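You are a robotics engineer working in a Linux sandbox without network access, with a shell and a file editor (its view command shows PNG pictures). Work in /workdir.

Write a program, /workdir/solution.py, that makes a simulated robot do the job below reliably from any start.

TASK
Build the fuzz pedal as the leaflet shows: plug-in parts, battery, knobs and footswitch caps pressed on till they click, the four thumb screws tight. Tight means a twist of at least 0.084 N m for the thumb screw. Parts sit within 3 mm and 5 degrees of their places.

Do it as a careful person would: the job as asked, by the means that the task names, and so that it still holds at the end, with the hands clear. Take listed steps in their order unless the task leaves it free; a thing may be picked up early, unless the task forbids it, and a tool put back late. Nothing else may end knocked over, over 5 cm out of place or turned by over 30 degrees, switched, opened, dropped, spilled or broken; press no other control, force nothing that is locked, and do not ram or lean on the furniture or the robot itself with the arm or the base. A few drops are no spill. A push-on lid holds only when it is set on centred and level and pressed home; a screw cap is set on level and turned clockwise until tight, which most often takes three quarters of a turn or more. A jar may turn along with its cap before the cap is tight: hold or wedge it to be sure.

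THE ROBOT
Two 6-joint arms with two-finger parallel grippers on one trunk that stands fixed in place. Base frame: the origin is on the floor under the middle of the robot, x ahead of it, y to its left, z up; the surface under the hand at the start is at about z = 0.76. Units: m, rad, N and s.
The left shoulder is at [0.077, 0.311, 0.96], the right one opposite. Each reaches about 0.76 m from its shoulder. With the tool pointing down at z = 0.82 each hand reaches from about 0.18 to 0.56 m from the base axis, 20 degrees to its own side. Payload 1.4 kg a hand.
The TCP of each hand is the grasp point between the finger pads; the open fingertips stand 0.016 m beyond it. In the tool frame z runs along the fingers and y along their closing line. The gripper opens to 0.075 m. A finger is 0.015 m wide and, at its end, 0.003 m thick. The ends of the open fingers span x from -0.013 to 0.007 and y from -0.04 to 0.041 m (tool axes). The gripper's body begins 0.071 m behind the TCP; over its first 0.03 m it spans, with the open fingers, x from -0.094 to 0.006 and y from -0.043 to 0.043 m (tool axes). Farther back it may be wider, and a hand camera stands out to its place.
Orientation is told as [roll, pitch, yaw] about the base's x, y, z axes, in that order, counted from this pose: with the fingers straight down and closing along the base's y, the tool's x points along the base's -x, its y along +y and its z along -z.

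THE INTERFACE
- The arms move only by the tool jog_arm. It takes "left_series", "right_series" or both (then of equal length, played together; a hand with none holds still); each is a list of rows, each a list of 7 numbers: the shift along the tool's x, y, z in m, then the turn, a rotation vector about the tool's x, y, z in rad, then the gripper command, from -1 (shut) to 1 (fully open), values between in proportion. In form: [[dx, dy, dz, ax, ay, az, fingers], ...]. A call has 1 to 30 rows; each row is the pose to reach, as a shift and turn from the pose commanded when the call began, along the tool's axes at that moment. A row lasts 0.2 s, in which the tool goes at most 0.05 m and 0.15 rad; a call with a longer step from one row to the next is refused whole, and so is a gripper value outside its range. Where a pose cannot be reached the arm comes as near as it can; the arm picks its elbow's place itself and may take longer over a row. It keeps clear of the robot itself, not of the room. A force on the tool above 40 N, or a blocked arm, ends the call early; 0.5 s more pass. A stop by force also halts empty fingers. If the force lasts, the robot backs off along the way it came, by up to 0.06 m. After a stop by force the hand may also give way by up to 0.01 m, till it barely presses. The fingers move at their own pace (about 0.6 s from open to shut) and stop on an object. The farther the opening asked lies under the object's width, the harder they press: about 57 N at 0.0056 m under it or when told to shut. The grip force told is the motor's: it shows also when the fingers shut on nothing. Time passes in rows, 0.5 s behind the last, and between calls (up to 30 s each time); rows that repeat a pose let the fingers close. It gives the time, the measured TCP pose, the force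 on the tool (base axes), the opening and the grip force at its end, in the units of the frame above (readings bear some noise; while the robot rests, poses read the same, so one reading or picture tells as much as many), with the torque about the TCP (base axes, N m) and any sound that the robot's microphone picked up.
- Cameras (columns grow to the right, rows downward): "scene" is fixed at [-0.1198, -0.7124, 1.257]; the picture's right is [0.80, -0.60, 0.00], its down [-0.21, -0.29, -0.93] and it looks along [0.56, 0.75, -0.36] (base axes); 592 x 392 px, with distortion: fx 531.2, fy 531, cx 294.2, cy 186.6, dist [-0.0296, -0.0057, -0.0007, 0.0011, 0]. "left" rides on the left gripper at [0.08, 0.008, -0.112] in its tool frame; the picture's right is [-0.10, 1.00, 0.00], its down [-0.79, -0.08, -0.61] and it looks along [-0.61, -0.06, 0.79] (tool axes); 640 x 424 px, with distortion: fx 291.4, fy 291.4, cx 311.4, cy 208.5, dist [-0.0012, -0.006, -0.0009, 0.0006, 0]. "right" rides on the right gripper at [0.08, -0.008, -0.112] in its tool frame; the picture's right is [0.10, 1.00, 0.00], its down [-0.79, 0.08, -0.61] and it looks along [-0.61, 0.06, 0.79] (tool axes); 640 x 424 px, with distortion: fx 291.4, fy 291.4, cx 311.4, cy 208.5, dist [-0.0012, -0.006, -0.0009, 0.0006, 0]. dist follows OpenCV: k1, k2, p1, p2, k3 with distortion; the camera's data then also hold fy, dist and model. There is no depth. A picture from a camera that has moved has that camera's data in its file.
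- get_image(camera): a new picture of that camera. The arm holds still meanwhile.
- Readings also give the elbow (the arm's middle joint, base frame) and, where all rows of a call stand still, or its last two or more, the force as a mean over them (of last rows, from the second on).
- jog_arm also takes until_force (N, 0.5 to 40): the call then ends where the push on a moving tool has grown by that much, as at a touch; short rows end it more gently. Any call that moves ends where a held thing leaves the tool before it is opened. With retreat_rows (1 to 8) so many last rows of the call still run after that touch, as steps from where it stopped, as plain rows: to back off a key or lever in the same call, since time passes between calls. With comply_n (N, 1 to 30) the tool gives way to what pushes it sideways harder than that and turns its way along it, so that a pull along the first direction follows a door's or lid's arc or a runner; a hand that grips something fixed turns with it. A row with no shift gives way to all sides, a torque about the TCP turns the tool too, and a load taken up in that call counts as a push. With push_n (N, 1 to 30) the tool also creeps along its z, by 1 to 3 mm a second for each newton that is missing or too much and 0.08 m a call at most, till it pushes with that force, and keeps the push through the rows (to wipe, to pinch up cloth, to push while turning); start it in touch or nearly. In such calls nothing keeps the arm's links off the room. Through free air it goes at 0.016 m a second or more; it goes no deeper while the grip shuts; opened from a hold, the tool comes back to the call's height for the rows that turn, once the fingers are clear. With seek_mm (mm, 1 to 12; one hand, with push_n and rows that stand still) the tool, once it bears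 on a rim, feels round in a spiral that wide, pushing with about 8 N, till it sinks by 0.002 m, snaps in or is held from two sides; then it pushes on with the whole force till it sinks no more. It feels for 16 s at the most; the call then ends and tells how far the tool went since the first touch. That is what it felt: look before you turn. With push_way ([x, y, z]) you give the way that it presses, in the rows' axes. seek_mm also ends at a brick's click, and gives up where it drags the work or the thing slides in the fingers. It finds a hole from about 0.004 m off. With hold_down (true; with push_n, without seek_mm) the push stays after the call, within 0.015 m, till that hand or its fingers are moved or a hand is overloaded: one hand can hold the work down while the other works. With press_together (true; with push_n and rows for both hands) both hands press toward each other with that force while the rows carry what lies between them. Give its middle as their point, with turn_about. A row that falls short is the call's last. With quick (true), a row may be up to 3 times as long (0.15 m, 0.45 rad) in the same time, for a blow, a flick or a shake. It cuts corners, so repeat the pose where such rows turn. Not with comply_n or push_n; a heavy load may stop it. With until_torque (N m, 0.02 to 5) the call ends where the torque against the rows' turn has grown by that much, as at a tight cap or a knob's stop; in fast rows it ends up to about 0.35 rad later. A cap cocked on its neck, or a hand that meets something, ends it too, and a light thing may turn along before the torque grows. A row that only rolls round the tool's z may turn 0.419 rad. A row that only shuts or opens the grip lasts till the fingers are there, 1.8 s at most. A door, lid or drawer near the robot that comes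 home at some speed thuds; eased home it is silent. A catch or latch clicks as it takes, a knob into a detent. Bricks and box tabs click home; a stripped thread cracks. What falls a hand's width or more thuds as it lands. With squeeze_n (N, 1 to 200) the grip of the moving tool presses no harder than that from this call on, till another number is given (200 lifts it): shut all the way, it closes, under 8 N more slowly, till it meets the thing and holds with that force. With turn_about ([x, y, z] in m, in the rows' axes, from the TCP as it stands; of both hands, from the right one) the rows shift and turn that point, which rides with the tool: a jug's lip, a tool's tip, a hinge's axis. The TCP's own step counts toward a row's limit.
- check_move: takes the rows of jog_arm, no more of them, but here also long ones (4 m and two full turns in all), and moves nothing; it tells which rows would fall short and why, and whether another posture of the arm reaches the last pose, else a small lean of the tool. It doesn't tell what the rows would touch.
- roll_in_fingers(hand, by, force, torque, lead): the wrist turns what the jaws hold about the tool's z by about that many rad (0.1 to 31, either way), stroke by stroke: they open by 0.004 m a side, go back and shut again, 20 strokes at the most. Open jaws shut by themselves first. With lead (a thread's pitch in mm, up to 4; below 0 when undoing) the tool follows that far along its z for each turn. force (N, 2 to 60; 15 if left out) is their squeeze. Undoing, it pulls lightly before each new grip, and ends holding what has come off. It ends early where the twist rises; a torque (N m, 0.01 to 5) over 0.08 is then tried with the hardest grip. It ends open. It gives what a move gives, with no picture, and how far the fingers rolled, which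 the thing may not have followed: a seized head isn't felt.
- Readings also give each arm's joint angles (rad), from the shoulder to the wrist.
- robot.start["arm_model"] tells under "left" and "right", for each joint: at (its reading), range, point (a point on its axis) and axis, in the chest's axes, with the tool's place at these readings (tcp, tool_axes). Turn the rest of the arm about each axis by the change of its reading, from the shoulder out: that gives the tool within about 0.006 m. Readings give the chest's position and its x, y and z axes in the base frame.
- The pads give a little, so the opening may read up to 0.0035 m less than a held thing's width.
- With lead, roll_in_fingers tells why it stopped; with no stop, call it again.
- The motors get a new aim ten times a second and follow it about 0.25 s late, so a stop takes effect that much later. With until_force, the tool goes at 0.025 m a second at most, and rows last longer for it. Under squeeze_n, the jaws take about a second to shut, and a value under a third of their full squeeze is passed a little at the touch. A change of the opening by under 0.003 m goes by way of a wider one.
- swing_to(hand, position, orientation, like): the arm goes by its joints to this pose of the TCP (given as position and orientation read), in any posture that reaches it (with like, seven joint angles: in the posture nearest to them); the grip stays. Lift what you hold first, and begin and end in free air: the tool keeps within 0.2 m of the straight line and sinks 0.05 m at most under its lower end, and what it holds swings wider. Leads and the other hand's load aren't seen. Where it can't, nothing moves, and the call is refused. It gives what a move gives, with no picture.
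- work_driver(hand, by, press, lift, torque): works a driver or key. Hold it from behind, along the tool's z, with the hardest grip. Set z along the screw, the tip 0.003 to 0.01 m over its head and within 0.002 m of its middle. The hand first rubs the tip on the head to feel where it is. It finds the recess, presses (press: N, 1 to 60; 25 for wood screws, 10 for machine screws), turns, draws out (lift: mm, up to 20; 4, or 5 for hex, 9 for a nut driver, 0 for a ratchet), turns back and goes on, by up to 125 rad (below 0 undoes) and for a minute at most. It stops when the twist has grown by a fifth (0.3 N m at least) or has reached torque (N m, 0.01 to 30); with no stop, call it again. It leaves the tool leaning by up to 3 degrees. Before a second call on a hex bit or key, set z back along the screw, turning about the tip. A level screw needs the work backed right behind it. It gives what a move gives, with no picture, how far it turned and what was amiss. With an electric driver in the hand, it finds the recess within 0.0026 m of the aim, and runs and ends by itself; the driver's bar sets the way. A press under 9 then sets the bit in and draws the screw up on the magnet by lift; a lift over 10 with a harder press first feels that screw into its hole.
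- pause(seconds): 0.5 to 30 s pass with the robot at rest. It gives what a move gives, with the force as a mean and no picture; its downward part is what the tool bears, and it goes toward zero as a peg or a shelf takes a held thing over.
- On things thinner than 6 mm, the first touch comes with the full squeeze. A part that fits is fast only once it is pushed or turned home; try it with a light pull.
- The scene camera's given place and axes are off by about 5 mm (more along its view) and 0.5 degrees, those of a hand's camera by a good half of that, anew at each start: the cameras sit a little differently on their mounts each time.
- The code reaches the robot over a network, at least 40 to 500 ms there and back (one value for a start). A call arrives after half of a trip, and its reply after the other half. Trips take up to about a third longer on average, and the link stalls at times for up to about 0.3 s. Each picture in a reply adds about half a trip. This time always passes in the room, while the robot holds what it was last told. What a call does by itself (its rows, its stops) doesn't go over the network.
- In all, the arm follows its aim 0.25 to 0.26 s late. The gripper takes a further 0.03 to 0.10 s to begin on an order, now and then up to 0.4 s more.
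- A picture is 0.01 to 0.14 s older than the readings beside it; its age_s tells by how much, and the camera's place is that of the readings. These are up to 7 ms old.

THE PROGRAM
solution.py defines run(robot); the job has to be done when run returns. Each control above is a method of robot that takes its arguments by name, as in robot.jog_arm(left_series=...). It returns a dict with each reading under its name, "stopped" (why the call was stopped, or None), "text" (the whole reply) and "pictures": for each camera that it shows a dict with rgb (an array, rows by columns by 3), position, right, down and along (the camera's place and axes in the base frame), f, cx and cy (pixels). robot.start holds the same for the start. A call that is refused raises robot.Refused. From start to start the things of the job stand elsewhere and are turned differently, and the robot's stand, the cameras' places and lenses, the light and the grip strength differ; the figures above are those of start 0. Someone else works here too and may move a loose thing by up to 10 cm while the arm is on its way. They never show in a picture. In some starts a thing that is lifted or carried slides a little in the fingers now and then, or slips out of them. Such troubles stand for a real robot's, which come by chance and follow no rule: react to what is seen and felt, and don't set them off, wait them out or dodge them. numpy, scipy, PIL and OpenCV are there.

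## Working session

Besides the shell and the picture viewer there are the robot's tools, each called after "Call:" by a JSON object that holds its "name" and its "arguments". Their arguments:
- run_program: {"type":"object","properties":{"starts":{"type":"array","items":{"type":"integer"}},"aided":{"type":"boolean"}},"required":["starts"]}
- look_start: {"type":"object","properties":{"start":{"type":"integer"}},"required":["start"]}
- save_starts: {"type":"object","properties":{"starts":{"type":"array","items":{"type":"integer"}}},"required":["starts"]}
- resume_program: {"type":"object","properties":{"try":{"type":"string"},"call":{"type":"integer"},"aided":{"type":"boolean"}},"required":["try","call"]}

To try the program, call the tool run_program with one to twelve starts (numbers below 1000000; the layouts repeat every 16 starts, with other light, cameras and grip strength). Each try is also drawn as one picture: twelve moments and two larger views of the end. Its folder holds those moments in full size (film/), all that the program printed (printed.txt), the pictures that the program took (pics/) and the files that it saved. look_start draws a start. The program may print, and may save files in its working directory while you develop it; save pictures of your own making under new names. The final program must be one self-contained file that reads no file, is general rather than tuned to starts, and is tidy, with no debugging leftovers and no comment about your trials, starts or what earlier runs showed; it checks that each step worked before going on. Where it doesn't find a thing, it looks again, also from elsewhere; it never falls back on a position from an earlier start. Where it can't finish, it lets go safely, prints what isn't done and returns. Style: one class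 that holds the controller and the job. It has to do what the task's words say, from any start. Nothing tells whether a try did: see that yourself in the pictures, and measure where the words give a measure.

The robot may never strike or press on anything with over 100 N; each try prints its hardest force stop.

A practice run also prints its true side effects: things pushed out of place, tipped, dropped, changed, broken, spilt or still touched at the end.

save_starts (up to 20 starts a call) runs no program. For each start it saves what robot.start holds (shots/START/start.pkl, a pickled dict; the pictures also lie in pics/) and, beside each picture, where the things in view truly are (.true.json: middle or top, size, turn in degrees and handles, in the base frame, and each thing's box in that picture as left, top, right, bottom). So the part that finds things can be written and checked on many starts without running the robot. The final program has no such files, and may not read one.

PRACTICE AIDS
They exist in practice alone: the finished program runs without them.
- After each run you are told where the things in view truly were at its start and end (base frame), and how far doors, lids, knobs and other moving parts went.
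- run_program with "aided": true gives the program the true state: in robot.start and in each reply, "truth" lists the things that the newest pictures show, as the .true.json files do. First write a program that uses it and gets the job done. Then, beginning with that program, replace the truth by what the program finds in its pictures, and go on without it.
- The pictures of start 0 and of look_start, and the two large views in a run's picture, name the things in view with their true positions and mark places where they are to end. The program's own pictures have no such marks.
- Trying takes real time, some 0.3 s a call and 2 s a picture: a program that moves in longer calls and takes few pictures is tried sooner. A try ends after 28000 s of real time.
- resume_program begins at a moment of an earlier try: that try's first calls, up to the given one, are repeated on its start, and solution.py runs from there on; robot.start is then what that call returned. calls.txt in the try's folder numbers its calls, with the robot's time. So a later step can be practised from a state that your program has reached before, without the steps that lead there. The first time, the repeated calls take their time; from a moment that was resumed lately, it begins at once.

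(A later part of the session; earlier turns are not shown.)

View /workdir/v/r8.png

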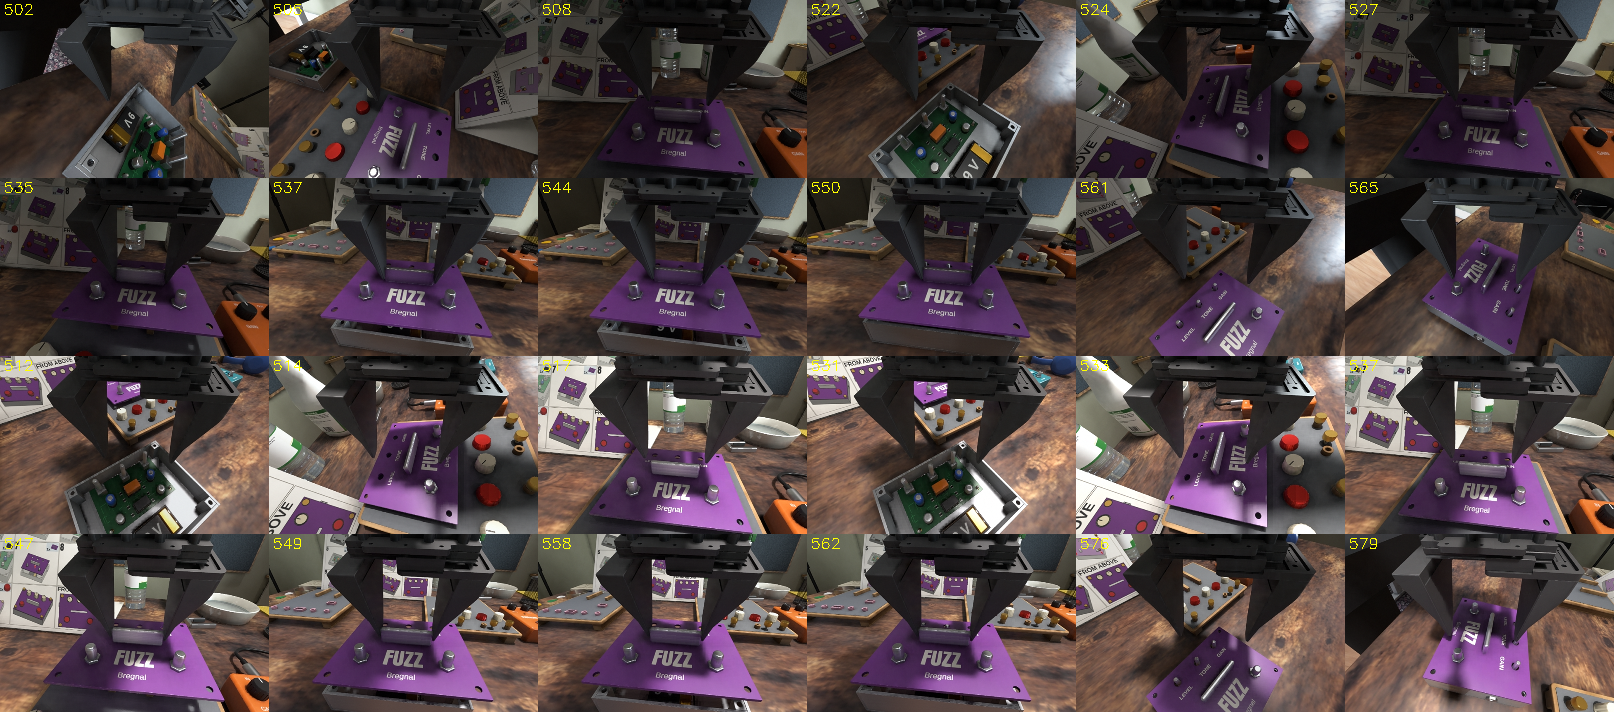

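View /workdir/v/r9.png

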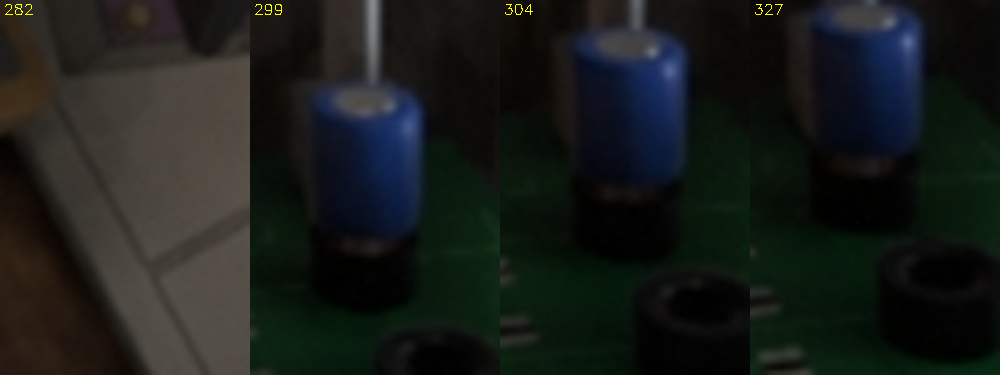

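```bash
cd /workdir; wc -l src/*.py solution.py; cat src/h_job.py
```

```text
   283 src/a_geom.py
   181 src/b_sight.py
    63 src/c_const.py
   177 src/c_kit.py
   252 src/d_belief.py
   220 src/e_find.py
   142 src/f_move.py
   359 src/g_handle.py
   341 src/h_job.py
  2018 solution.py
  4036 total

    # ------------------------------------------------------------ searching

    def find_plate(self, hand):
        """Finds the board or the panel, on its tray or else on the table; it is kept in sight below the fingertips."""
        plate, bearing = hand.plate, (0, 20, -20)[hand.searches % 3] * DEG
        hand.searches += 1
        spots = [] if plate.pose is None else [plate.pose[:2, 3].copy()]
        for x, y in spots + list(PLATE_AREAS * np.sign(hand.arm.base[:2])):
            views = self.tour(hand, [self.viewpoint(hand, np.array([x + 0.08, y, TABLE_HEIGHT + 0.04]), bearing, 0.34, 16 * DEG)])
            if self.find_outline(plate, views, (x, y), (0.1, 0.1), np.arange(0, 360, 7.5) * DEG):
                return
        raise Setback(f"the {plate.name} is not to be seen")

    def find_pedal(self, hand, near):
        """Finds the enclosure, or the panel once that covers it, somewhere about this point of the table."""
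        for bearing in (0, 30, -30):
            views = self.tour(hand, [self.viewpoint(hand, np.array([*near, TABLE_HEIGHT + 0.01]), bearing * DEG, 0.22)])
            if self.find_outline(self.pedal, views, near, (0.11, 0.11), np.arange(-32, 33, 4) * DEG):
                self.tour(hand, self.viewpoints(hand, self.pedal, 2), self.pedal)
                return
        raise Setback(f"the {self.pedal.name} is not to be seen")

    def sees(self, hand, thing):
        """Whether one of the large things is about where it was."""
        return any(self.measure(self.tour(hand, [tool])[0], thing) for tool in self.viewpoints(hand, thing, 2))

    def scan_tray(self, hand, near):
        """Looks the hand's tray over from several sides and fits it; gives the views, or none if it does not show."""
        middle = np.r_[near, TABLE_HEIGHT + DECKS[hand.tray.name]]
        views = self.tour(hand, [self.viewpoint(hand, middle + (x, y, 0), bearing * DEG, distance)
                                 for x, y, bearing, distance in TRAY_VIEWS])
        return views if self.find_outline(hand.tray, views, near, (0.05, 0.05), np.arange(-12, 13, 2) * DEG) else []

    def survey(self, hand):
        """Finds the hand's tray and the parts on it, and with them the arm's errors."""
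        plate, tray = hand.plate, hand.tray
        for thing in [plate, tray, *hand.parts]:
            thing.pose = None
        self.forget_errors(hand)
        self.find_plate(hand)
        views = self.scan_tray(hand, plate.pose[:2, 3] - (0.05, 0))
        if not views:
            raise Setback(f"the {tray.name} is not to be seen")
        rest = DECKS[plate.name] - plate.local[2, 3]
        if abs(rest) < 6 * MM:
            self.absorb(plate, self.table, shifted(plate.local, UP * rest), np.diag([0, 0, 2 / MM ** 2, 0, 0, 0]))
        for thing in hand.parts:
            for fit in self.proposals(thing, views, tray.pose[:2, 3], TRAY_HALF)[:1]:
                self.put(thing, self.table, fit.pose, fit.doubt + doubt(1, 1, 0, 0))

    def sweeps(self, hand, last):
        """Looks ever further afield from this point; yields the views, with the middle and half size of the area in them."""
        def sweep(middle):
            point = np.r_[middle, self.ground(np.array([middle]))[0] + 8 * MM]
            views = self.tour(hand, [self.viewpoint(hand, point, bearing * DEG, 0.19) for bearing in (-40, 0, 40)])
            return views, middle, (0.075, 0.075)

        yield sweep(last)
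        yield self.scan_tray(hand, hand.tray.pose[:2, 3].copy()), hand.tray.pose[:2, 3], TRAY_HALF
        areas = [hand.tray.pose[:2, 3] + (x, y) for x in (-0.05, 0.05) for y in (-0.05, 0.05)]
        areas += [area * np.sign(hand.arm.base[:2]) for area in TABLE_AREAS]
        for middle in sorted(areas, key=lambda area: np.linalg.norm(area - last)):
            yield sweep(middle)

    def locate(self, hand, thing):
        """Makes sure where a loose thing is; it searches if that is not where it was, or has thrice not been got hold of."""
        if thing is hand.plate:
            if not self.sees(hand, thing):
                self.find_plate(hand)
                self.tour(hand, self.viewpoints(hand, thing, 2), thing)
            return
        tried = []
        if thing.pose is not None and thing.misses >= 3:
            tried, thing.misses = [apply(thing.pose, thing.shape.middle)], 0
        elif thing.pose is not None and self.inspect(hand, thing):
            return
        last, thing.pose = (hand.tray if thing.pose is None else thing).pose[:2, 3].copy(), None
        for views, middle, half in self.sweeps(hand, last):
            fits = self.proposals(thing, views, middle, half) if views else []
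            for fit in [fit for fit in fits if apart(fit.spot, tried)][:3]:
                self.put(thing, self.table, fit.pose, fit.doubt + doubt(1, 1, 0, 0))
                if self.inspect(hand, thing):
                    return
                thing.pose = None
                tried.append(fit.spot)
        raise Setback(f"a {thing.name} is not to be found")

    # ------------------------------------------------------------ the job

    def slide_pedal(self, hand, goal):
        """Slides the enclosure, with what is in it, over the table; from between the trays it comes straight out first."""
        pedal = self.pedal
        self.grip(hand, pedal, self.plan(hand, pedal, [goal]))
        for place in [frame((0.385, *pedal.pose[1:3, 3]))] * int(pedal.pose[0, 3] > 0.42) + [goal]:
            self.glide(hand, place @ inverse(pedal.local), pace=0.008, learning=0)
        beyond = shifted(goal, (goal - pedal.pose)[:3, 3] * (0.8, 0.8, 0))
        self.glide(hand, beyond @ inverse(pedal.local), pace=0.005, learning=0)
        self.let_go(hand, self.table)

    def fetch_pedal(self, hand):
        """Brings the enclosure to where the hand can work on it from straight above."""
        pedal = self.pedal
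        for attempt in range(4):
            self.find_pedal(hand, (0.56, -0.02) if pedal.pose is None else pedal.pose[:2, 3].copy())
            goal = frame((*BENCHES[hand.side], pedal.pose[2, 3]))
            if np.linalg.norm(pedal.pose[:2, 3] - goal[:2, 3]) < 0.02 and abs(yaw_of(pedal.pose)) < 12 * DEG:
                return
            self.slide_pedal(hand, goal)
        raise Setback(f"the {pedal.name} does not slide into reach")

    def check_pedal(self, hand):
        """Makes sure that the pedal stands within reach, and that the board has not come up."""
        if (not self.sees(hand, self.pedal) or np.linalg.norm(self.pedal.pose[:2, 3] - BENCHES[hand.side]) > 0.04
                or abs(yaw_of(self.pedal.pose)) > 22 * DEG):
            self.fetch_pedal(hand)
        board = self.inner[0]
        if hand is self.left and board.thing.fitted:
            self.loosen(board.thing, doubt(1, 2.5, 1.5, 0.5))
            if not self.sits(hand, board, board.started):
                self.take(hand, board)
                self.lay(hand, board)

    def make_room(self, hand, thing):
        """Slides the pedal away from a part that has fallen close beside it; tells whether that was needed."""
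        pedal, middle = self.pedal, apply(thing.pose, thing.shape.middle)
        local = apply(inverse(pedal.pose), middle)
        away = pedal.pose[:3, :3] @ ((np.clip(local, pedal.shape.low, pedal.shape.high) - local) * (1, 1, 0))
        if middle[2] > self.table.pose[2, 3] + 16 * MM or not MM < np.linalg.norm(away) < 22 * MM:
            return False
        self.slide_pedal(hand, shifted(pedal.pose, unit(away) * (0.025, 0.025, 0)))
        self.find_pedal(hand, pedal.pose[:2, 3].copy())
        return True

    def take(self, hand, seat):
        """Picks the part up so that it can go into the seat; it is set down and gripped anew where one grip will not do."""
        thing = seat.thing
        for attempt in range(6):
            self.locate(hand, thing)
            if attempt == 0 and self.make_room(hand, thing):
                continue
            thing.misses += 1
            grip = self.plan(hand, thing, [seat.base.pose @ place for place in seat.places])
            if grip.direct:
                seat.place = inverse(seat.base.pose) @ grip.place
            hand.bound = grip.place
            self.grip(hand, thing, grip)
            self.lift(hand)
            if grip.direct:
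                return
            self.set_down(hand, grip.place)
        raise Setback(f"the {thing.name} does not come to lie well")

    def sits(self, hand, seat, height):
        """Looks whether the part is in its seat, at most that high over it; in doubt it looks from other sides too."""
        thing, leeway = seat.thing, 1.6 if seat.name == "screw" else 1
        for skip in (0, 2):
            self.loosen(thing, doubt(0.5, 1, 1, 1))
            seen = [self.measure(view, thing) for view in self.tour(hand, self.viewpoints(hand, thing, 2, skip))]
            miss = self.miss(seat, thing) / leeway
            upright = np.linalg.norm(miss[3:5]) < 10 * DEG
            if any(seen) and upright and max(*np.abs(miss[:2]), -miss[2]) < 2.5 * MM and miss[2] < height:
                return True
        return False

    def lay(self, hand, seat):
        """Lays the board or the panel into its place, or stands a screw in its hole."""
        self.enter(hand, seat)
        self.glide(hand, self.hold_over(hand, seat, -2 * MM), pace=0.002, learning=0)
        self.let_go(hand, seat.base)
        if not self.sits(hand, seat, seat.started):
            raise Setback(f"the {seat.name} does not lie in its place")

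    def plug(self, hand, seat):
        """Presses a part into its seat till it clicks."""
        if hand.held is not None:
            self.enter(hand, seat)
            self.let_go(hand, seat.base)
        for attempt in range(3):
            if self.clicked or self.sits(hand, seat, seat.rims[0] - MM) and self.press_home(hand, seat):
                break
        else:
            if not self.sits(hand, seat, MM):
                raise Setback(f"the {seat.name} does not click")
        self.put(seat.thing, seat.base, seat.base.pose @ seat.place, doubt(0.3, 0.3, 0.5, 1))

    def install(self, hand, seat):
        """Fits a part into the seat; one that is partly in already is not pulled out again."""
        if seat.thing is None:
            spare = [thing for thing in [hand.plate, *hand.parts] if thing.name == seat.name and not thing.fitted]
            seat.thing = min(spare, key=lambda thing: np.inf if thing.pose is None else thing.pose[0, 3])
        else:
            self.check_pedal(hand)
        if not (seat.thing.pose is not None and seat.thing.parent is seat.base and self.sits(hand, seat, seat.started)):
            self.take(hand, seat)
        if seat.forces:
            self.plug(hand, seat)
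        elif hand.held is not None:
            self.lay(hand, seat)
        seat.thing.fitted = True
        if seat.name == "panel":
            self.cover(seat.thing)

    def cover(self, panel):
        """From now on the panel stands for the whole pedal."""
        self.attach(panel, self.table)
        for thing in [self.pedal, self.left.plate, *self.left.parts]:
            thing.pose = None
        self.pedal, panel.name, panel.shape = panel, "pedal", self.shapes["pedal"]

    def around_screw(self, hand, seat, yaw):
        """The tool's pose that has the fingertips about a screw's head, just over the panel."""
        hole = apply(seat.base.pose, (*seat.place[:2, 3], (FINGER_END + 3.5) * MM))
        return frame(hole, leaning(np.arctan2(*(hole - hand.arm.base)[1::-1]) + yaw, 0 * yaw))

    def wind(self, hand, seat, start, end, opening, **options):
        """Sets the fingers, then turns the tool about the screw; shut fingers bear down on it a little."""
        tools = self.around_screw(hand, seat, np.linspace(start, end, int(abs(end - start) / 0.135) + 2)[1:])
        readings = [self.reading_at(hand, tool) for tool in shifted(tools, -UP * 1.5 * MM * (opening == 0))]
        waits = 3 if opening or not hand.opening else 7
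        return self.follow(hand, [hand.joints] * waits + readings, opening, learning=0, **options)

    def twist_home(self, hand, seat, yaw):
        """Turns the screw on in small steps with a hard grip; gives the yaw reached and whether it bore the twist twice."""
        taken = 0
        for step in range(7):
            self.wind(hand, seat, yaw, yaw - FIRM_STEP, 0.0, squeeze_n=55)
            yaw, taken = yaw - FIRM_STEP, taken + 1 if hand.twist > SCREW_TWIST else 0
            if taken == 2 or step > 1 and hand.twist < SCREW_TWIST * 0.6:
                break
        return yaw, taken == 2

    def tighten(self, hand, seat):
        """Runs a screw down clockwise with a light grip, which slips before the thread can strip, and twists it tight."""
        start, opening = STROKE / 2, 22 * MM
        self.check_pedal(hand)
        self.travel(hand, shifted(self.around_screw(hand, seat, start), UP * 0.02), opening)
        self.look(hand)
        self.glide(hand, self.around_screw(hand, seat, start), pace=0.004)
        for stroke in range(MOST_STROKES):
            if not self.look(hand, self.pedal):
                raise Setback("the pedal is not where it was")
            if seat.tight_strokes >= 2:
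                self.glide(hand, shifted(hand.pose, UP * 0.02), pace=0.005)
                return
            self.settle(hand, self.around_screw(hand, seat, start), np.r_[MM, MM, 1.2 * MM, 2 * DEG, 2 * DEG, 10 * DEG])
            yaw, tight = self.twist_home(hand, seat, start) if seat.strokes >= FREE_STROKES else (start, False)
            if not tight:
                self.wind(hand, seat, yaw, -start, 0.0, squeeze_n=18)
                yaw = -start
            held = 9 * MM < hand.width < 14 * MM
            self.wind(hand, seat, yaw, start, opening, squeeze_n=FULL_SQUEEZE)
            swing = np.r_[np.cross(self.pedal.pose[:3, :3] @ seat.place[:3, 3], UP), UP]
            swing *= (6 if seat.strokes >= FREE_STROKES else 2) * DEG
            self.loosen(self.pedal, doubt(1.5, 0.1, 0.1, 2) + np.outer(swing, swing))
            if not held:
                raise Setback("the fingers did not close on the screw")
            seat.strokes, seat.tight_strokes = seat.strokes + 1, seat.tight_strokes + tight
        raise Setback("a screw does not get tight")

    def recover(self, hand):
        """Frees the hand after a setback: what it still holds is set down on the table."""
        thing = hand.held
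        if thing is not None and thing is not self.pedal and hand.width > hand.held_width - 2.5 * MM:
            self.glide(hand, shifted(hand.pose, UP * 0.02), pace=0.005, learning=0)
            turns = about_z(np.arange(0, 360, 15) * DEG) @ hand.bound[:3, :3]
            places = np.array([place for near in RESTS for place in self.rests(hand, thing, near, turns)]).reshape(-1, 4, 4)
            rates = self.rate(hand, shifted(places, UP * 2 * MM) @ inverse(thing.local), hand.width + 7 * MM, self.height_maps())
            if np.isfinite(rates).any():
                self.set_down(hand, places[rates.argmax()])
                return
        if thing is not None:
            fall = self.ground(thing.pose[None, :3, 3], thing)[0] - apply(thing.pose, thing.shape.skin)[:, 2].min()
            if hand.width > hand.held_width - 2.5 * MM:
                self.glide(hand, shifted(hand.pose, UP * fall), pace=0.002, learning=0)
            else:
                self.put(thing, hand, shifted(thing.pose, UP * fall), doubt(0, 0, 0, 0))
                thing.tilt = 90 * DEG
            self.put(thing, self.table, thing.pose, doubt(4, 3, 2, 5))
        hand.held = None
        self.relax(hand, min(hand.width + 7 * MM, WIDEST))
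        self.glide(hand, shifted(hand.pose, UP * 0.02), pace=0.005)

    def insist(self, step, hand, *arguments):
        """Does a step, starting it over after each setback; tells whether it got done."""
        for attempt in range(ATTEMPTS):
            try:
                if hand.upset:
                    hand.upset = False
                    self.recover(hand)
                step(hand, *arguments)
                return True
            except (Setback, self.robot.Refused, ValueError, IndexError) as setback:
                hand.upset = True
                print(f"Setback: {setback}.")
        return False

    @staticmethod
    def seats(name, base, spots, rims, yaws=(0,), play=6.0):
        """Where parts go: spots in the base and the heights of the rims over them in mm, turns and their play in degrees."""
        loose = {"board": 1.5, "panel": 2.0, "screw": 2.3}
        return [Record(name=name, base=base, places=[frame(np.array(spot) * MM, about_z(yaw * DEG)) for yaw in yaws],
                       rims=np.array(rims) * MM, started=loose.get(name, rims[0] - BITE / MM) * MM, play=play,
                       nudges=(3,) if name in loose else PRESSES[:4], forces=() if name in loose else PRESSES,
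                       thing=None, strokes=0, tight_strokes=0) for spot in spots]

    def steps(self):
        """The job in the leaflet's order: what each step does, its method and that method's arguments."""
        left, right, box, board, panel = self.left, self.right, self.pedal, self.left.plate, self.right.plate
        self.inner = (self.seats("board", box, [(19, 0, 12.2)], [7.8], play=0.4)
                      + self.seats("capacitor", board, [(0.7, -31, 0), (0.7, 31, 0)], [5.4])
                      + self.seats("chip", board, [(-22.3, 0, 0)], [5.4], (0, 180), 1.2)
                      + self.seats("relay", board, [(0.7, 0, 0)], [5.4], (0, 180), 1.2)
                      + self.seats("transistor", board, [(-22.3, -31, 0), (-22.3, 31, 0)], [5.4])
                      + self.seats("battery", box, [(-36.5, 0, 5)], [5], play=0.8))
        lid = self.seats("panel", box, [(0, 0, 38)], [16.9, 5], play=0.3)
        screws = self.seats("screw", panel, [(51.2 * x, 64.6 * y, -4.5) for x, y in ((-1, -1), (1, 1), (1, -1), (-1, 1))], [4.5])
        tops = (self.seats("knob", panel, [(41.2, y, 1) for y in (36, 0, -36)], [11], play=1.2)
                + self.seats("cap", panel, [(-30, y, 9) for y in (42.1, -42.1)], [7.4]))

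        def prepare(hand):
            return [(f"find the parts on the {hand.side}", self.survey, hand),
                    ("bring the enclosure near", self.fetch_pedal, hand)]

        def fit(hand, seats):
            return [(f"fit a {seat.name}", self.install, hand, seat) for seat in seats]

        return (prepare(left) + fit(left, self.inner) + prepare(right) + fit(right, lid + screws)
                + [("tighten a screw", self.tighten, right, seat) for seat in screws] + fit(right, tops))

    def build(self):
        steps = self.steps()
        while steps and self.insist(*steps[0][1:]):
            steps.pop(0)
        for hand in self.hands:
            self.insist(self.park, hand)
        print("Not done: " + ", ".join(step[0] for step in steps) + "." if steps else "The pedal is built.")


def run(robot):
    PedalBuilder(robot).build()
```

```bash
cd /workdir; cat src/g_handle.py
```

```text
    # ------------------------------------------------------------ planning

    def height_maps(self, left_out=None):
        """The heights of what stands on the table, widened and raised by each of the margins."""
        heights = np.full(MAP_SIZE, self.table.pose[2, 3], np.float32)
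        solids = [apply(thing.pose, corners) for thing in self.others(left_out) if thing.parent.name != "hand"
                  for corners in thing.shape.corners]
        solids += [apply(hand.tray.pose, NEIGHBOURS[hand.side]) for hand in self.hands if hand.tray.pose is not None]
        solids += [hand.arm.base + COLUMN for hand in self.hands]
        for points in sorted(solids, key=lambda each: each[:, 2].max()):
            outline = cv2.convexHull(((points[:, 1::-1] - MAP_CORNER[::-1]) / MM * 8).astype(np.int32))
            cv2.fillConvexPoly(heights, outline, float(points[:, 2].max()), shift=3)
        discs = [np.hypot(*np.mgrid[-7:8, -7:8]) <= side for side, _ in MARGINS]
        return np.array([cv2.dilate(heights, disc.astype(np.uint8)) + below * MM for disc, (_, below) in zip(discs, MARGINS)])

    def rate(self, hand, tools, openings, maps):
        """How well the arm can hold each of these poses of the tool; minus infinity where it cannot."""
        def gaps(poses, points, margins):
            points = np.c_[points, np.ones(len(points))].T.astype(np.float32)
            x, y, z = np.moveaxis(poses[:, :3].astype(np.float32) @ points, 1, 0)
            rows, columns = (np.clip((each - start) / MM + 0.5, 0, size - 1).astype(np.int32)
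                             for each, start, size in zip((x, y), MAP_CORNER, MAP_SIZE))
            return [z - maps[margin, rows, columns] for margin in margins]

        room = joint_room(hand.arm, joints_for(hand.arm, tools))
        lean = np.arccos(np.clip(-tools[:, 2, 2], -1, 1)) / DEG
        scores = np.where(room > 0.07, np.minimum(room / 0.3, 1) - np.abs(tools[:, 2, 1]) * 3 - np.square(lean / 60), -np.inf)
        openings = np.broadcast_to(openings, scores.shape)
        for opening in np.unique(openings):
            points = np.vstack([gripper_points(round(opening / MM)), apply(hand.camera.local, hand.camera.shape.skin[::3])])
            margins = np.digitize(-points[:, 2], (2 * MM, 50 * MM))
            for share in (slice(None, None, 23), slice(None)):
                chosen = np.nonzero((openings == opening) & (scores > -np.inf))[0]
                for index in np.array_split(chosen, len(chosen) // 1500 + 1):
                    needed, wanted = gaps(tools[index], points[share], (margins[share], margins[share] + 1))
                    scores[index[(needed < 0).any(1)]] = -np.inf
                    if share.step is None:
                        scores[index] += sum(0.3 * (wanted[:, margins == each] > 0).all(1) for each in range(3))
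        return scores

    def rate_places(self, hand, grips, chosen, places, maps, room, open_maps=None):
        """For each of a thing's places and each chosen grip, how well the hand holds it there, with that room to open."""
        scores = np.full((len(places), len(grips.poses)), -np.inf)
        for place, row in zip(places, scores):
            rises = place[2, :3] @ grips.poses[:, :3, 1:3]
            which = np.nonzero(chosen & (np.abs(rises[:, 0]) < 0.45) & (rises[:, 1] < -0.5))[0]
            if len(which):
                tools, widths = place @ grips.poses[which], grips.widths[which]
                rates = self.rate(hand, tools, np.minimum(widths + room, WIDEST), maps if open_maps is None else open_maps)
                good = np.isfinite(rates)
                row[which[good]] = (rates[good] + self.rate(hand, shifted(tools[good], -UP * MM), widths[good] - MM, maps)) / 2
        return scores

    def rests(self, hand, thing, near, turns):
        """Poses with these turns in which the thing stands on a bare patch near that point, if there is one."""
        deck = hand.tray if near[0] > 0.45 else self.table
        heights = self.height_maps(thing)[0] - deck.pose[2, 3]
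        spots = np.array(list(itertools.product(np.arange(-0.03, 0.035, 0.005), np.arange(-0.12, 0.125, 0.005))))
        cells = tuple(((spots + near * np.sign(hand.arm.base[:2]) - MAP_CORNER) / MM).astype(int).T)
        bare, borne = (cv2.distanceTransform(each.astype(np.uint8), cv2.DIST_L2, 3)[cells] * MM - thing.shape.reach
                       for each in (heights < 2.5 * MM, heights > -2.5 * MM))
        worth = np.where((bare > 0) & (borne > 0), 3 * np.minimum(bare, 0.07) - np.abs(spots) @ (2, 1), -np.inf)
        spot = np.r_[spots[worth.argmax()] + near * np.sign(hand.arm.base[:2]), deck.pose[2, 3]]
        return [frame(spot - np.r_[each[:2] @ thing.shape.middle, (thing.shape.skin @ each[2]).min()], each)
                for each in turns if np.isfinite(worth).any()]

    def detours(self, hand, thing, maps, leaving):
        """Rests for the thing, and how well each grip leads by way of each of them to the grips that are rated in `leaving`.

        A round thing can be gripped anew in the same ways however it is spun about its axis.
        A thing that stands on its head may also be let go short of lying flat, so that it sinks onto its side.
        """
        def rate_rests(turns):
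            places = [place for near in RESTS for place in self.rests(hand, thing, near, turns)]
            return places, self.rate_places(hand, grips, grips.firmness > -0.7, places, maps, 9 * MM) + grips.firmness - 4

        grips, inverted, spun = grips_for(thing.name), thing.pose[2, 2] < -0.5, HANDLES[thing.name][0][2] == "round"
        upright = list(about_z(np.arange(0, 360, 20) * DEG))
        lying = [] if thing.name in DECKS else [each for each in resting_turns(thing.name) if abs(each[2, 2]) < 0.5]
        turns = lying + [each @ about_z(np.pi) for each in lying if spun]
        turns = upright * (thing.name != "screw") + turns + [each @ TOOL_DOWN for each in upright if inverted]
        places, holds = rate_rests(turns)
        tipped, drops = rate_rests([turn(np.cross(UP, each[:, 2]) * TIPPING) @ each for each in turns if inverted])
        stances = np.reshape(places, (-1, 4, 4))[:, :3, 2 * spun:]
        alike = np.abs(stances[:, None] - stances).max((2, 3)) < MM
        for regrip in range(3 + inverted):
            onward = np.where(alike, (holds + leaving).max(1), -np.inf).max(1, keepdims=True, initial=-np.inf)
            scores = np.vstack([holds + onward, drops + onward[:len(drops)] - 10])
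            leaving = np.maximum(leaving, scores.max(0))
        return places + tipped, scores

    def plan(self, hand, thing, goals):
        """A grip with which the thing can be taken to one of the goals, or else to a rest on the way there."""
        grips, maps, pointed = grips_for(thing.name), self.height_maps(thing), thing.name == "knob"
        starts = shifted(thing.pose, UP * 0.5 * MM) @ grips.spins
        ends = (np.array(goals)[:, None] @ grips.spins).reshape(-1, 4, 4)
        upright = grips.poses[:, 2, 2] < -np.cos(MOST_LEAN.get(thing.name, 42) * DEG)
        leaving = self.rate_places(hand, grips, upright, ends, maps, 5 * MM)
        for room, open_maps in ((9 * MM, self.height_maps()), (6 * MM, maps), (3 * MM, maps)):
            taking = self.rate_places(hand, grips, True, starts, maps, room, open_maps) + grips.firmness
            places, scores = ends, leaving + (taking if pointed else taking.max(0))
            direct = np.isfinite(scores).any()
            if not direct and np.isfinite(taking).any():
                places, scores = self.detours(hand, thing, maps, leaving.max(0))
                scores += taking.max(0)
            if np.isfinite(scores).any():
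                break
        else:
            raise Setback(f"no grip takes the {thing.name} from where it lies to where it is to go")
        place, index = np.unravel_index(scores.argmax(), scores.shape)
        spin = grips.spins[place if direct and pointed else taking[:, index].argmax()]
        return Record(tool=spin @ grips.poses[index], width=grips.widths[index], contact=apply(spin, grips.contacts[index]),
                      room=room, direct=direct, place=places[place] @ inverse(spin))

    def viewpoints(self, hand, thing, count, skip=0):
        """Poses of the tool from which its camera sees the thing well, each from another side, but for the best few."""
        point = apply(thing.pose, thing.shape.middle)
        bearings, leans, distances, dips = np.reshape(np.meshgrid(
            np.arange(-90, 91, 15) * DEG, np.arange(0, 41, 8) * DEG,
            np.arange(0.13, 0.25, 0.015) + thing.shape.reach / 2, (0, 0.35)), (4, -1))
        rotations = leaning(np.arctan2(*(point - hand.arm.base)[1::-1]) + 0 * leans, leans) @ about_z(-bearings)
        sights = (rotations @ about_y(dips) @ SIGHT_LINE)
        eyes = point - sights * distances[:, None]
        tools = frame(eyes - rotations @ hand.mount[:3, 3], rotations)
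        usable = np.isfinite(self.rate(hand, shifted(tools, -12 * MM * UP), WIDEST, self.height_maps()))
        tools, eyes, sights, worth = tools[usable], eyes[usable], sights[usable], 1 / distances[usable]
        points = apply(thing.pose, thing.shape.skin[::len(thing.shape.skin) // 20 + 1])
        for other in self.others(thing):
            back = inverse(other.pose)
            if np.linalg.norm(apply(other.pose, other.shape.middle) - point) < other.shape.reach + 0.06:
                worth *= [1.02 - hidden_by(other.shape, apply(back, points), eye).mean() for eye in apply(back, eyes)]
        chosen = []
        for _ in range(min(skip + count, len(tools))):
            chosen.append(np.argmax(worth * (0.4 - sights[:, 2])))
            worth *= ramp(np.linalg.norm(sights - sights[chosen[-1]], axis=1), 0, 0.9)
        return sorted(tools[chosen[skip:]], key=lambda tool: np.linalg.norm(step_between(hand.pose, tool)[3:]))

    # ------------------------------------------------------------ handling

    def inspect(self, hand, thing):
        """Looks at a small loose thing from close by and works out afresh how it rests; tells whether it is there."""
        point, views, best = apply(thing.pose, thing.shape.middle), [], None
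        for attempt in range(2):
            views += self.tour(hand, self.viewpoints(hand, thing, 3, len(views)))
            fits = self.candidates(thing, views, point[:2], [0.006 + thing.shape.reach / 2] * 2, [thing.pose])
            if not fits or fits[0].merit < LEAST_MERIT / 2:
                return False
            if best and np.linalg.norm((best.pose - fits[0].pose)[:3, 2:] * (0.01, 1)) < 2.5 * MM:
                fits[0].merit = max(fits[0].merit, best.merit)
            best = fits[0]
            rivals = [fit.merit for fit in fits if fit.pose[:3, 2] @ best.pose[:3, 2] < 0.8]
            if best.merit > max(SURE_MERIT, max(rivals, default=0) + 5):
                break
        if best.merit < LEAST_MERIT or best.tinted < LEAST_TINTED or best.support < LEAST_SUPPORT - 0.13:
            return False
        self.put(thing, self.table, best.pose, best.doubt + doubt(5, 0.3, 0, 20))
        self.level(thing)
        self.take_in(views[-1], thing, best)
        for other in hand.parts:
            if other.pose is not None and other is not thing and not other.fitted and other.name not in ("transistor", "chip"):
                if np.linalg.norm(apply(other.pose, other.shape.middle) - point) < other.shape.reach + 0.045:
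                    self.loosen(other, doubt(2, 0.3, 0.3, 4))
                    for view in views:
                        self.measure(view, other)
        return thing.name != "knob" or tilt_of(thing.pose) > 60 * DEG or self.read_pointer(thing, views)

    def level(self, thing):
        """Where a thing is all but flat on the ground, takes it to be just so."""
        up = thing.pose[2, :3]
        flat = unit(up * (np.abs(up) > 0.11))
        pose = thing.pose @ frame(thing.shape.middle, turn(np.cross(flat, up))) @ frame(-thing.shape.middle)
        fall = self.ground(apply(pose, [thing.shape.middle]), thing)[0] - apply(pose, thing.shape.skin)[:, 2].min()
        if abs(fall) < 1.5 * MM and abs(flat[2]) % 0.999 < 0.002:
            self.put(thing, self.table, shifted(pose, UP * fall), doubt(5, 0.5, 0.5, 20))

    def tour(self, hand, tools, *things):
        """Takes a picture from each of these poses of the tool."""
        views = []
        for tool in tools:
            self.travel(hand, tool, WIDEST)
            self.look(hand, *things)
            views.append(self.views[-1])
        return views

    def grip(self, hand, thing, grip):
        """Closes the fingers on the thing."""
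        opening = min(grip.width + grip.room, WIDEST)
        tool = thing.pose @ grip.tool
        rise = apply(thing.pose, grip.contact)[2] + 16 * MM - apply(tool, (0, 0, FINGER_END * MM))[2]
        self.travel(hand, shifted(tool, UP * rise), opening)
        if not self.look(hand, thing) and thing.name in DECKS:
            raise Setback(f"the {thing.name} is not where it was")
        tool, pinch = thing.pose @ grip.tool, apply(inverse(grip.tool), grip.contact)
        self.settle(hand, shifted(tool, UP * rise), np.r_[[MM] * 2, 3 * MM, [2 * DEG] * 3])
        self.glide(hand, shifted(tool, UP * MM), pace=0.004)
        for tries, leeway in ((2, 8 * MM), (12, 4 * MM)):
            if (hand.pose - tool)[2, 3] < leeway:
                self.settle(hand, tool, np.r_[[0.6 * MM] * 3, [1.5 * DEG] * 3], pinch, tries)
        if (hand.pose - tool)[2, 3] > 2.2 * MM:
            raise Setback(f"the fingers do not get down to the {thing.name}")
        self.jog(hand, [hand.command] * 2, 0.0, squeeze_n=GENTLE_SQUEEZE)
        self.jog(hand, [hand.command], squeeze_n=FULL_SQUEEZE)
        if not -4 * MM < hand.width - grip.width < 0.5 * MM:
            thing.tilt = 90 * DEG * (tilt_of(thing.pose) < 45 * DEG)
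            raise Setback(f"the fingers did not close on the {thing.name}")
        local = inverse(hand.pose) @ thing.pose
        closing, contact = local[:3, :3] @ grip.tool[:3, 1], apply(local, grip.contact)
        if HANDLES[thing.name][0][2] == "round" and abs(grip.tool[2, 1]) < 0.5:
            closing = unit(np.array([0, 1, 0]) - local[1, 2] * local[:3, 2])
        local = frame(contact * [1, 0, 1], turn(np.cross(closing, (0, 1, 0))) @ local[:3, :3]) @ frame(-grip.contact)
        self.put(thing, hand, hand.pose @ local, PINCH_DOUBT, grip.contact)
        hand.held, hand.held_width, thing.misses = thing, hand.width, 0

    def let_go(self, hand, base):
        """Opens the fingers a little and lifts them clear; the thing now rides on the base."""
        thing = hand.held
        self.relax(hand)
        self.attach(thing, base)
        self.loosen(thing, doubt(0.7, 1, 2, 2))
        hand.held = None
        self.relax(hand, min(hand.width + 7 * MM, WIDEST))
        self.glide(hand, shifted(hand.pose, UP * 0.02), pace=0.005)

    def lift(self, hand, height=0.03):
        self.glide(hand, shifted(hand.pose, UP * height), pace=0.005, learning=0)
        self.check_hold(hand)

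    def check_hold(self, hand):
        """Looks how the thing sits in the fingers now; a small one counts as slid only where the picture is plain."""
        thing = hand.held
        if hand.width < hand.held_width - 2.5 * MM:
            raise Setback(f"the {thing.name} has slipped out of the fingers")
        self.look(hand)
        view = self.views[-1]
        if thing.name in DECKS:
            self.loosen(thing, doubt(0.2, 0.6, 1, 0.5))
            self.measure(view, thing)
            return
        lever = carried(thing.pose[:3, 3] - apply(hand.pose, thing.pivot), hand.pose[:3, :3])
        sights = [(view, self.blockers(view, thing, thing.pose[:3, 3]))]
        kept, slid = (match(sights, thing.shape, thing.pose, lever @ spread @ lever.T) for spread in (PINCH_DOUBT, SLIDE_DOUBT))
        if kept.support < 0.3 and slid.support > 0.52 and slid.merit > kept.merit + 6:
            self.put(thing, hand, thing.pose, SLIDE_DOUBT, apply(inverse(thing.local), thing.pivot))
            self.take_in(view, thing, slid)
        if thing.name == "knob" and tilt_of(thing.pose) < 30 * DEG:
            self.read_pointer(thing, [view])

    def set_down(self, hand, place):
        """Leaves the held thing at this place on the table."""
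        thing = hand.held
        self.travel(hand, shifted(place, UP * 8 * MM) @ inverse(thing.local))
        self.check_hold(hand)
        self.glide(hand, shifted(place, -UP * 2 * MM) @ inverse(thing.local), pace=0.002, learning=0)
        self.let_go(hand, self.table)
        thing.tilt = tilt_of(place)

    # ------------------------------------------------------------ fitting

    @staticmethod
    def miss(seat, thing):
        return step_between(seat.base.pose @ seat.place, thing.pose)

    @staticmethod
    def hold_over(hand, seat, rise, offset=(0, 0)):
        """The tool's pose that has the held thing that high over its seat."""
        return shifted(seat.base.pose @ seat.place, (*offset, rise)) @ inverse(hand.held.local)

    def line_up(self, hand, seat, rise, offset=(0, 0)):
        """Brings the held thing to that height over its seat, as exactly as the arm can."""
        goal = self.hold_over(hand, seat, rise, offset)
        tolerance = np.r_[0.35 * MM, 0.35 * MM, 0.7 * MM, 1.2 * DEG, 1.2 * DEG, seat.play * DEG]
        if np.linalg.norm(step_between(hand.pose, goal)[:3]) > 2.5 * MM:
            self.glide(hand, goal, pace=0.004)
        self.settle(hand, goal, tolerance, hand.held.local[:3, 3])

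    def aim(self, hand):
        """Looks at the held part and tells whether the pedal shows where it was."""
        self.check_hold(hand)
        return any(self.views[-1].fits.get(id(thing), Record(taken=False)).taken for thing in self.known(*LANDMARKS)
                   if thing is self.pedal or thing.parent is self.pedal)

    def enter(self, hand, seat):
        """Brings the held part over its seat and lowers it past each rim on the way in."""
        self.clicked = False
        self.travel(hand, self.hold_over(hand, seat, seat.rims[0] + 12 * MM))
        if not self.aim(hand):
            raise Setback("the pedal is not where it was")
        if seat.name == "screw":
            self.touch_off(hand, seat)
        self.line_up(hand, seat, seat.rims[0] + 4 * MM)
        for rim in seat.rims:
            self.pass_rim(hand, seat, rim)

    def touch_off(self, hand, seat):
        """Touches the panel beside the hole with the screw's tip, which tells how far that stands out of the fingers."""
        thing, rim = hand.held, seat.rims[0]
        beside = seat.base.pose[:2, :2] @ np.sign(seat.place[:2, 3]) * -5.5 * MM
        self.glide(hand, self.hold_over(hand, seat, rim + 4 * MM, beside), pace=0.004)
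        self.glide(hand, self.hold_over(hand, seat, rim - 5 * MM, beside), pace=0.0015, learning=0)
        self.press(hand, thing.pose[:3, 3], seat.nudges)
        touching = shifted(thing.pose, UP * (rim - self.miss(seat, thing)[2]))
        self.put(thing, hand, touching, PINCH_DOUBT, apply(inverse(thing.local), thing.pivot))
        self.glide(hand, shifted(hand.pose, UP * 4 * MM), pace=0.002, learning=0)

    def pass_rim(self, hand, seat, rim):
        """Lowers the held part and presses it in; where it meets the rim at that height or skids off it, it tries again close by.

        Each try starts against the way that the part strayed in the one before.
        """
        def depth():
            return rim - self.miss(seat, thing)[2]

        def centred():
            return np.linalg.norm(self.miss(seat, thing)[:2]) < MOST_STRAY

        thing, lead = hand.held, np.zeros(2)
        for peck in PECKS:
            self.aim(hand)
            stuck = centred() and depth() > MM
            if not stuck:
                self.line_up(hand, seat, rim + 1.8 * MM, peck + lead)
            self.glide(hand, self.hold_over(hand, seat, rim - 4 * MM, peck + lead * (not stuck)), pace=0.001, learning=0)
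            if depth() < BITE:
                self.press(hand, thing.pose[:3, 3], seat.nudges)
            if not self.clicked and centred() and (stuck or depth() > BITE):
                if not seat.forces:
                    return
                self.glide(hand, shifted(hand.pose, -UP * (rim - depth() + 2 * MM)), pace=0.002, learning=0)
                self.press(hand, thing.pose[:3, 3], seat.forces)
            if self.clicked or stuck and centred():
                return
            stray = self.miss(seat, thing)[:2] - peck - lead
            lead = -unit(stray) * np.clip(0.7 * np.linalg.norm(stray) - 0.4 * MM, 0, 2.5 * MM)
            self.glide(hand, shifted(hand.pose, UP * (4 * MM + max(depth(), 0) * (not centred()))), pace=0.002, learning=0)
        raise Setback(f"the {thing.name} does not go in")

    def press(self, hand, point, forces):
        """Presses down on the point with each of the forces in turn, till there is a click, and eases off."""
        for force in forces:
            if self.clicked or self.push(hand, point, -np.outer([force - 2, force, force], UP))["stopped"]:
                break
        self.push(hand, point, -np.outer([8, 8, 1, 1] if self.clicked else [1, 1], UP))

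    def press_home(self, hand, seat):
        """Presses with the shut fingertips on a part that is in its seat but has not clicked."""
        thing = seat.thing
        top = apply(thing.pose, (0, 0, thing.shape.high[2]))
        yaws, leans = np.reshape(np.meshgrid(np.arange(0, 360, 15) * DEG, np.arange(0, 21, 5) * DEG), (2, -1))
        tools = frame(top, leaning(yaws, leans)) @ frame(-FINGERTIPS)
        tool = tools[self.rate(hand, shifted(tools, -2 * MM * UP), 0.0, self.height_maps(thing)).argmax()]
        self.travel(hand, shifted(tool, UP * 8 * MM), 0.0)
        self.look(hand)
        tool = shifted(tool, apply(thing.pose, (0, 0, thing.shape.high[2])) - top)
        self.settle(hand, shifted(tool, UP * 3 * MM), np.r_[[0.6 * MM] * 2, MM, [3 * DEG] * 3], FINGERTIPS)
        self.glide(hand, shifted(tool, -UP * 2 * MM), pace=0.002, learning=0)
        self.press(hand, apply(hand.pose, FINGERTIPS), [*seat.forces, 34])
        self.glide(hand, shifted(hand.pose, UP * 0.02), pace=0.005)
        return self.clicked
```

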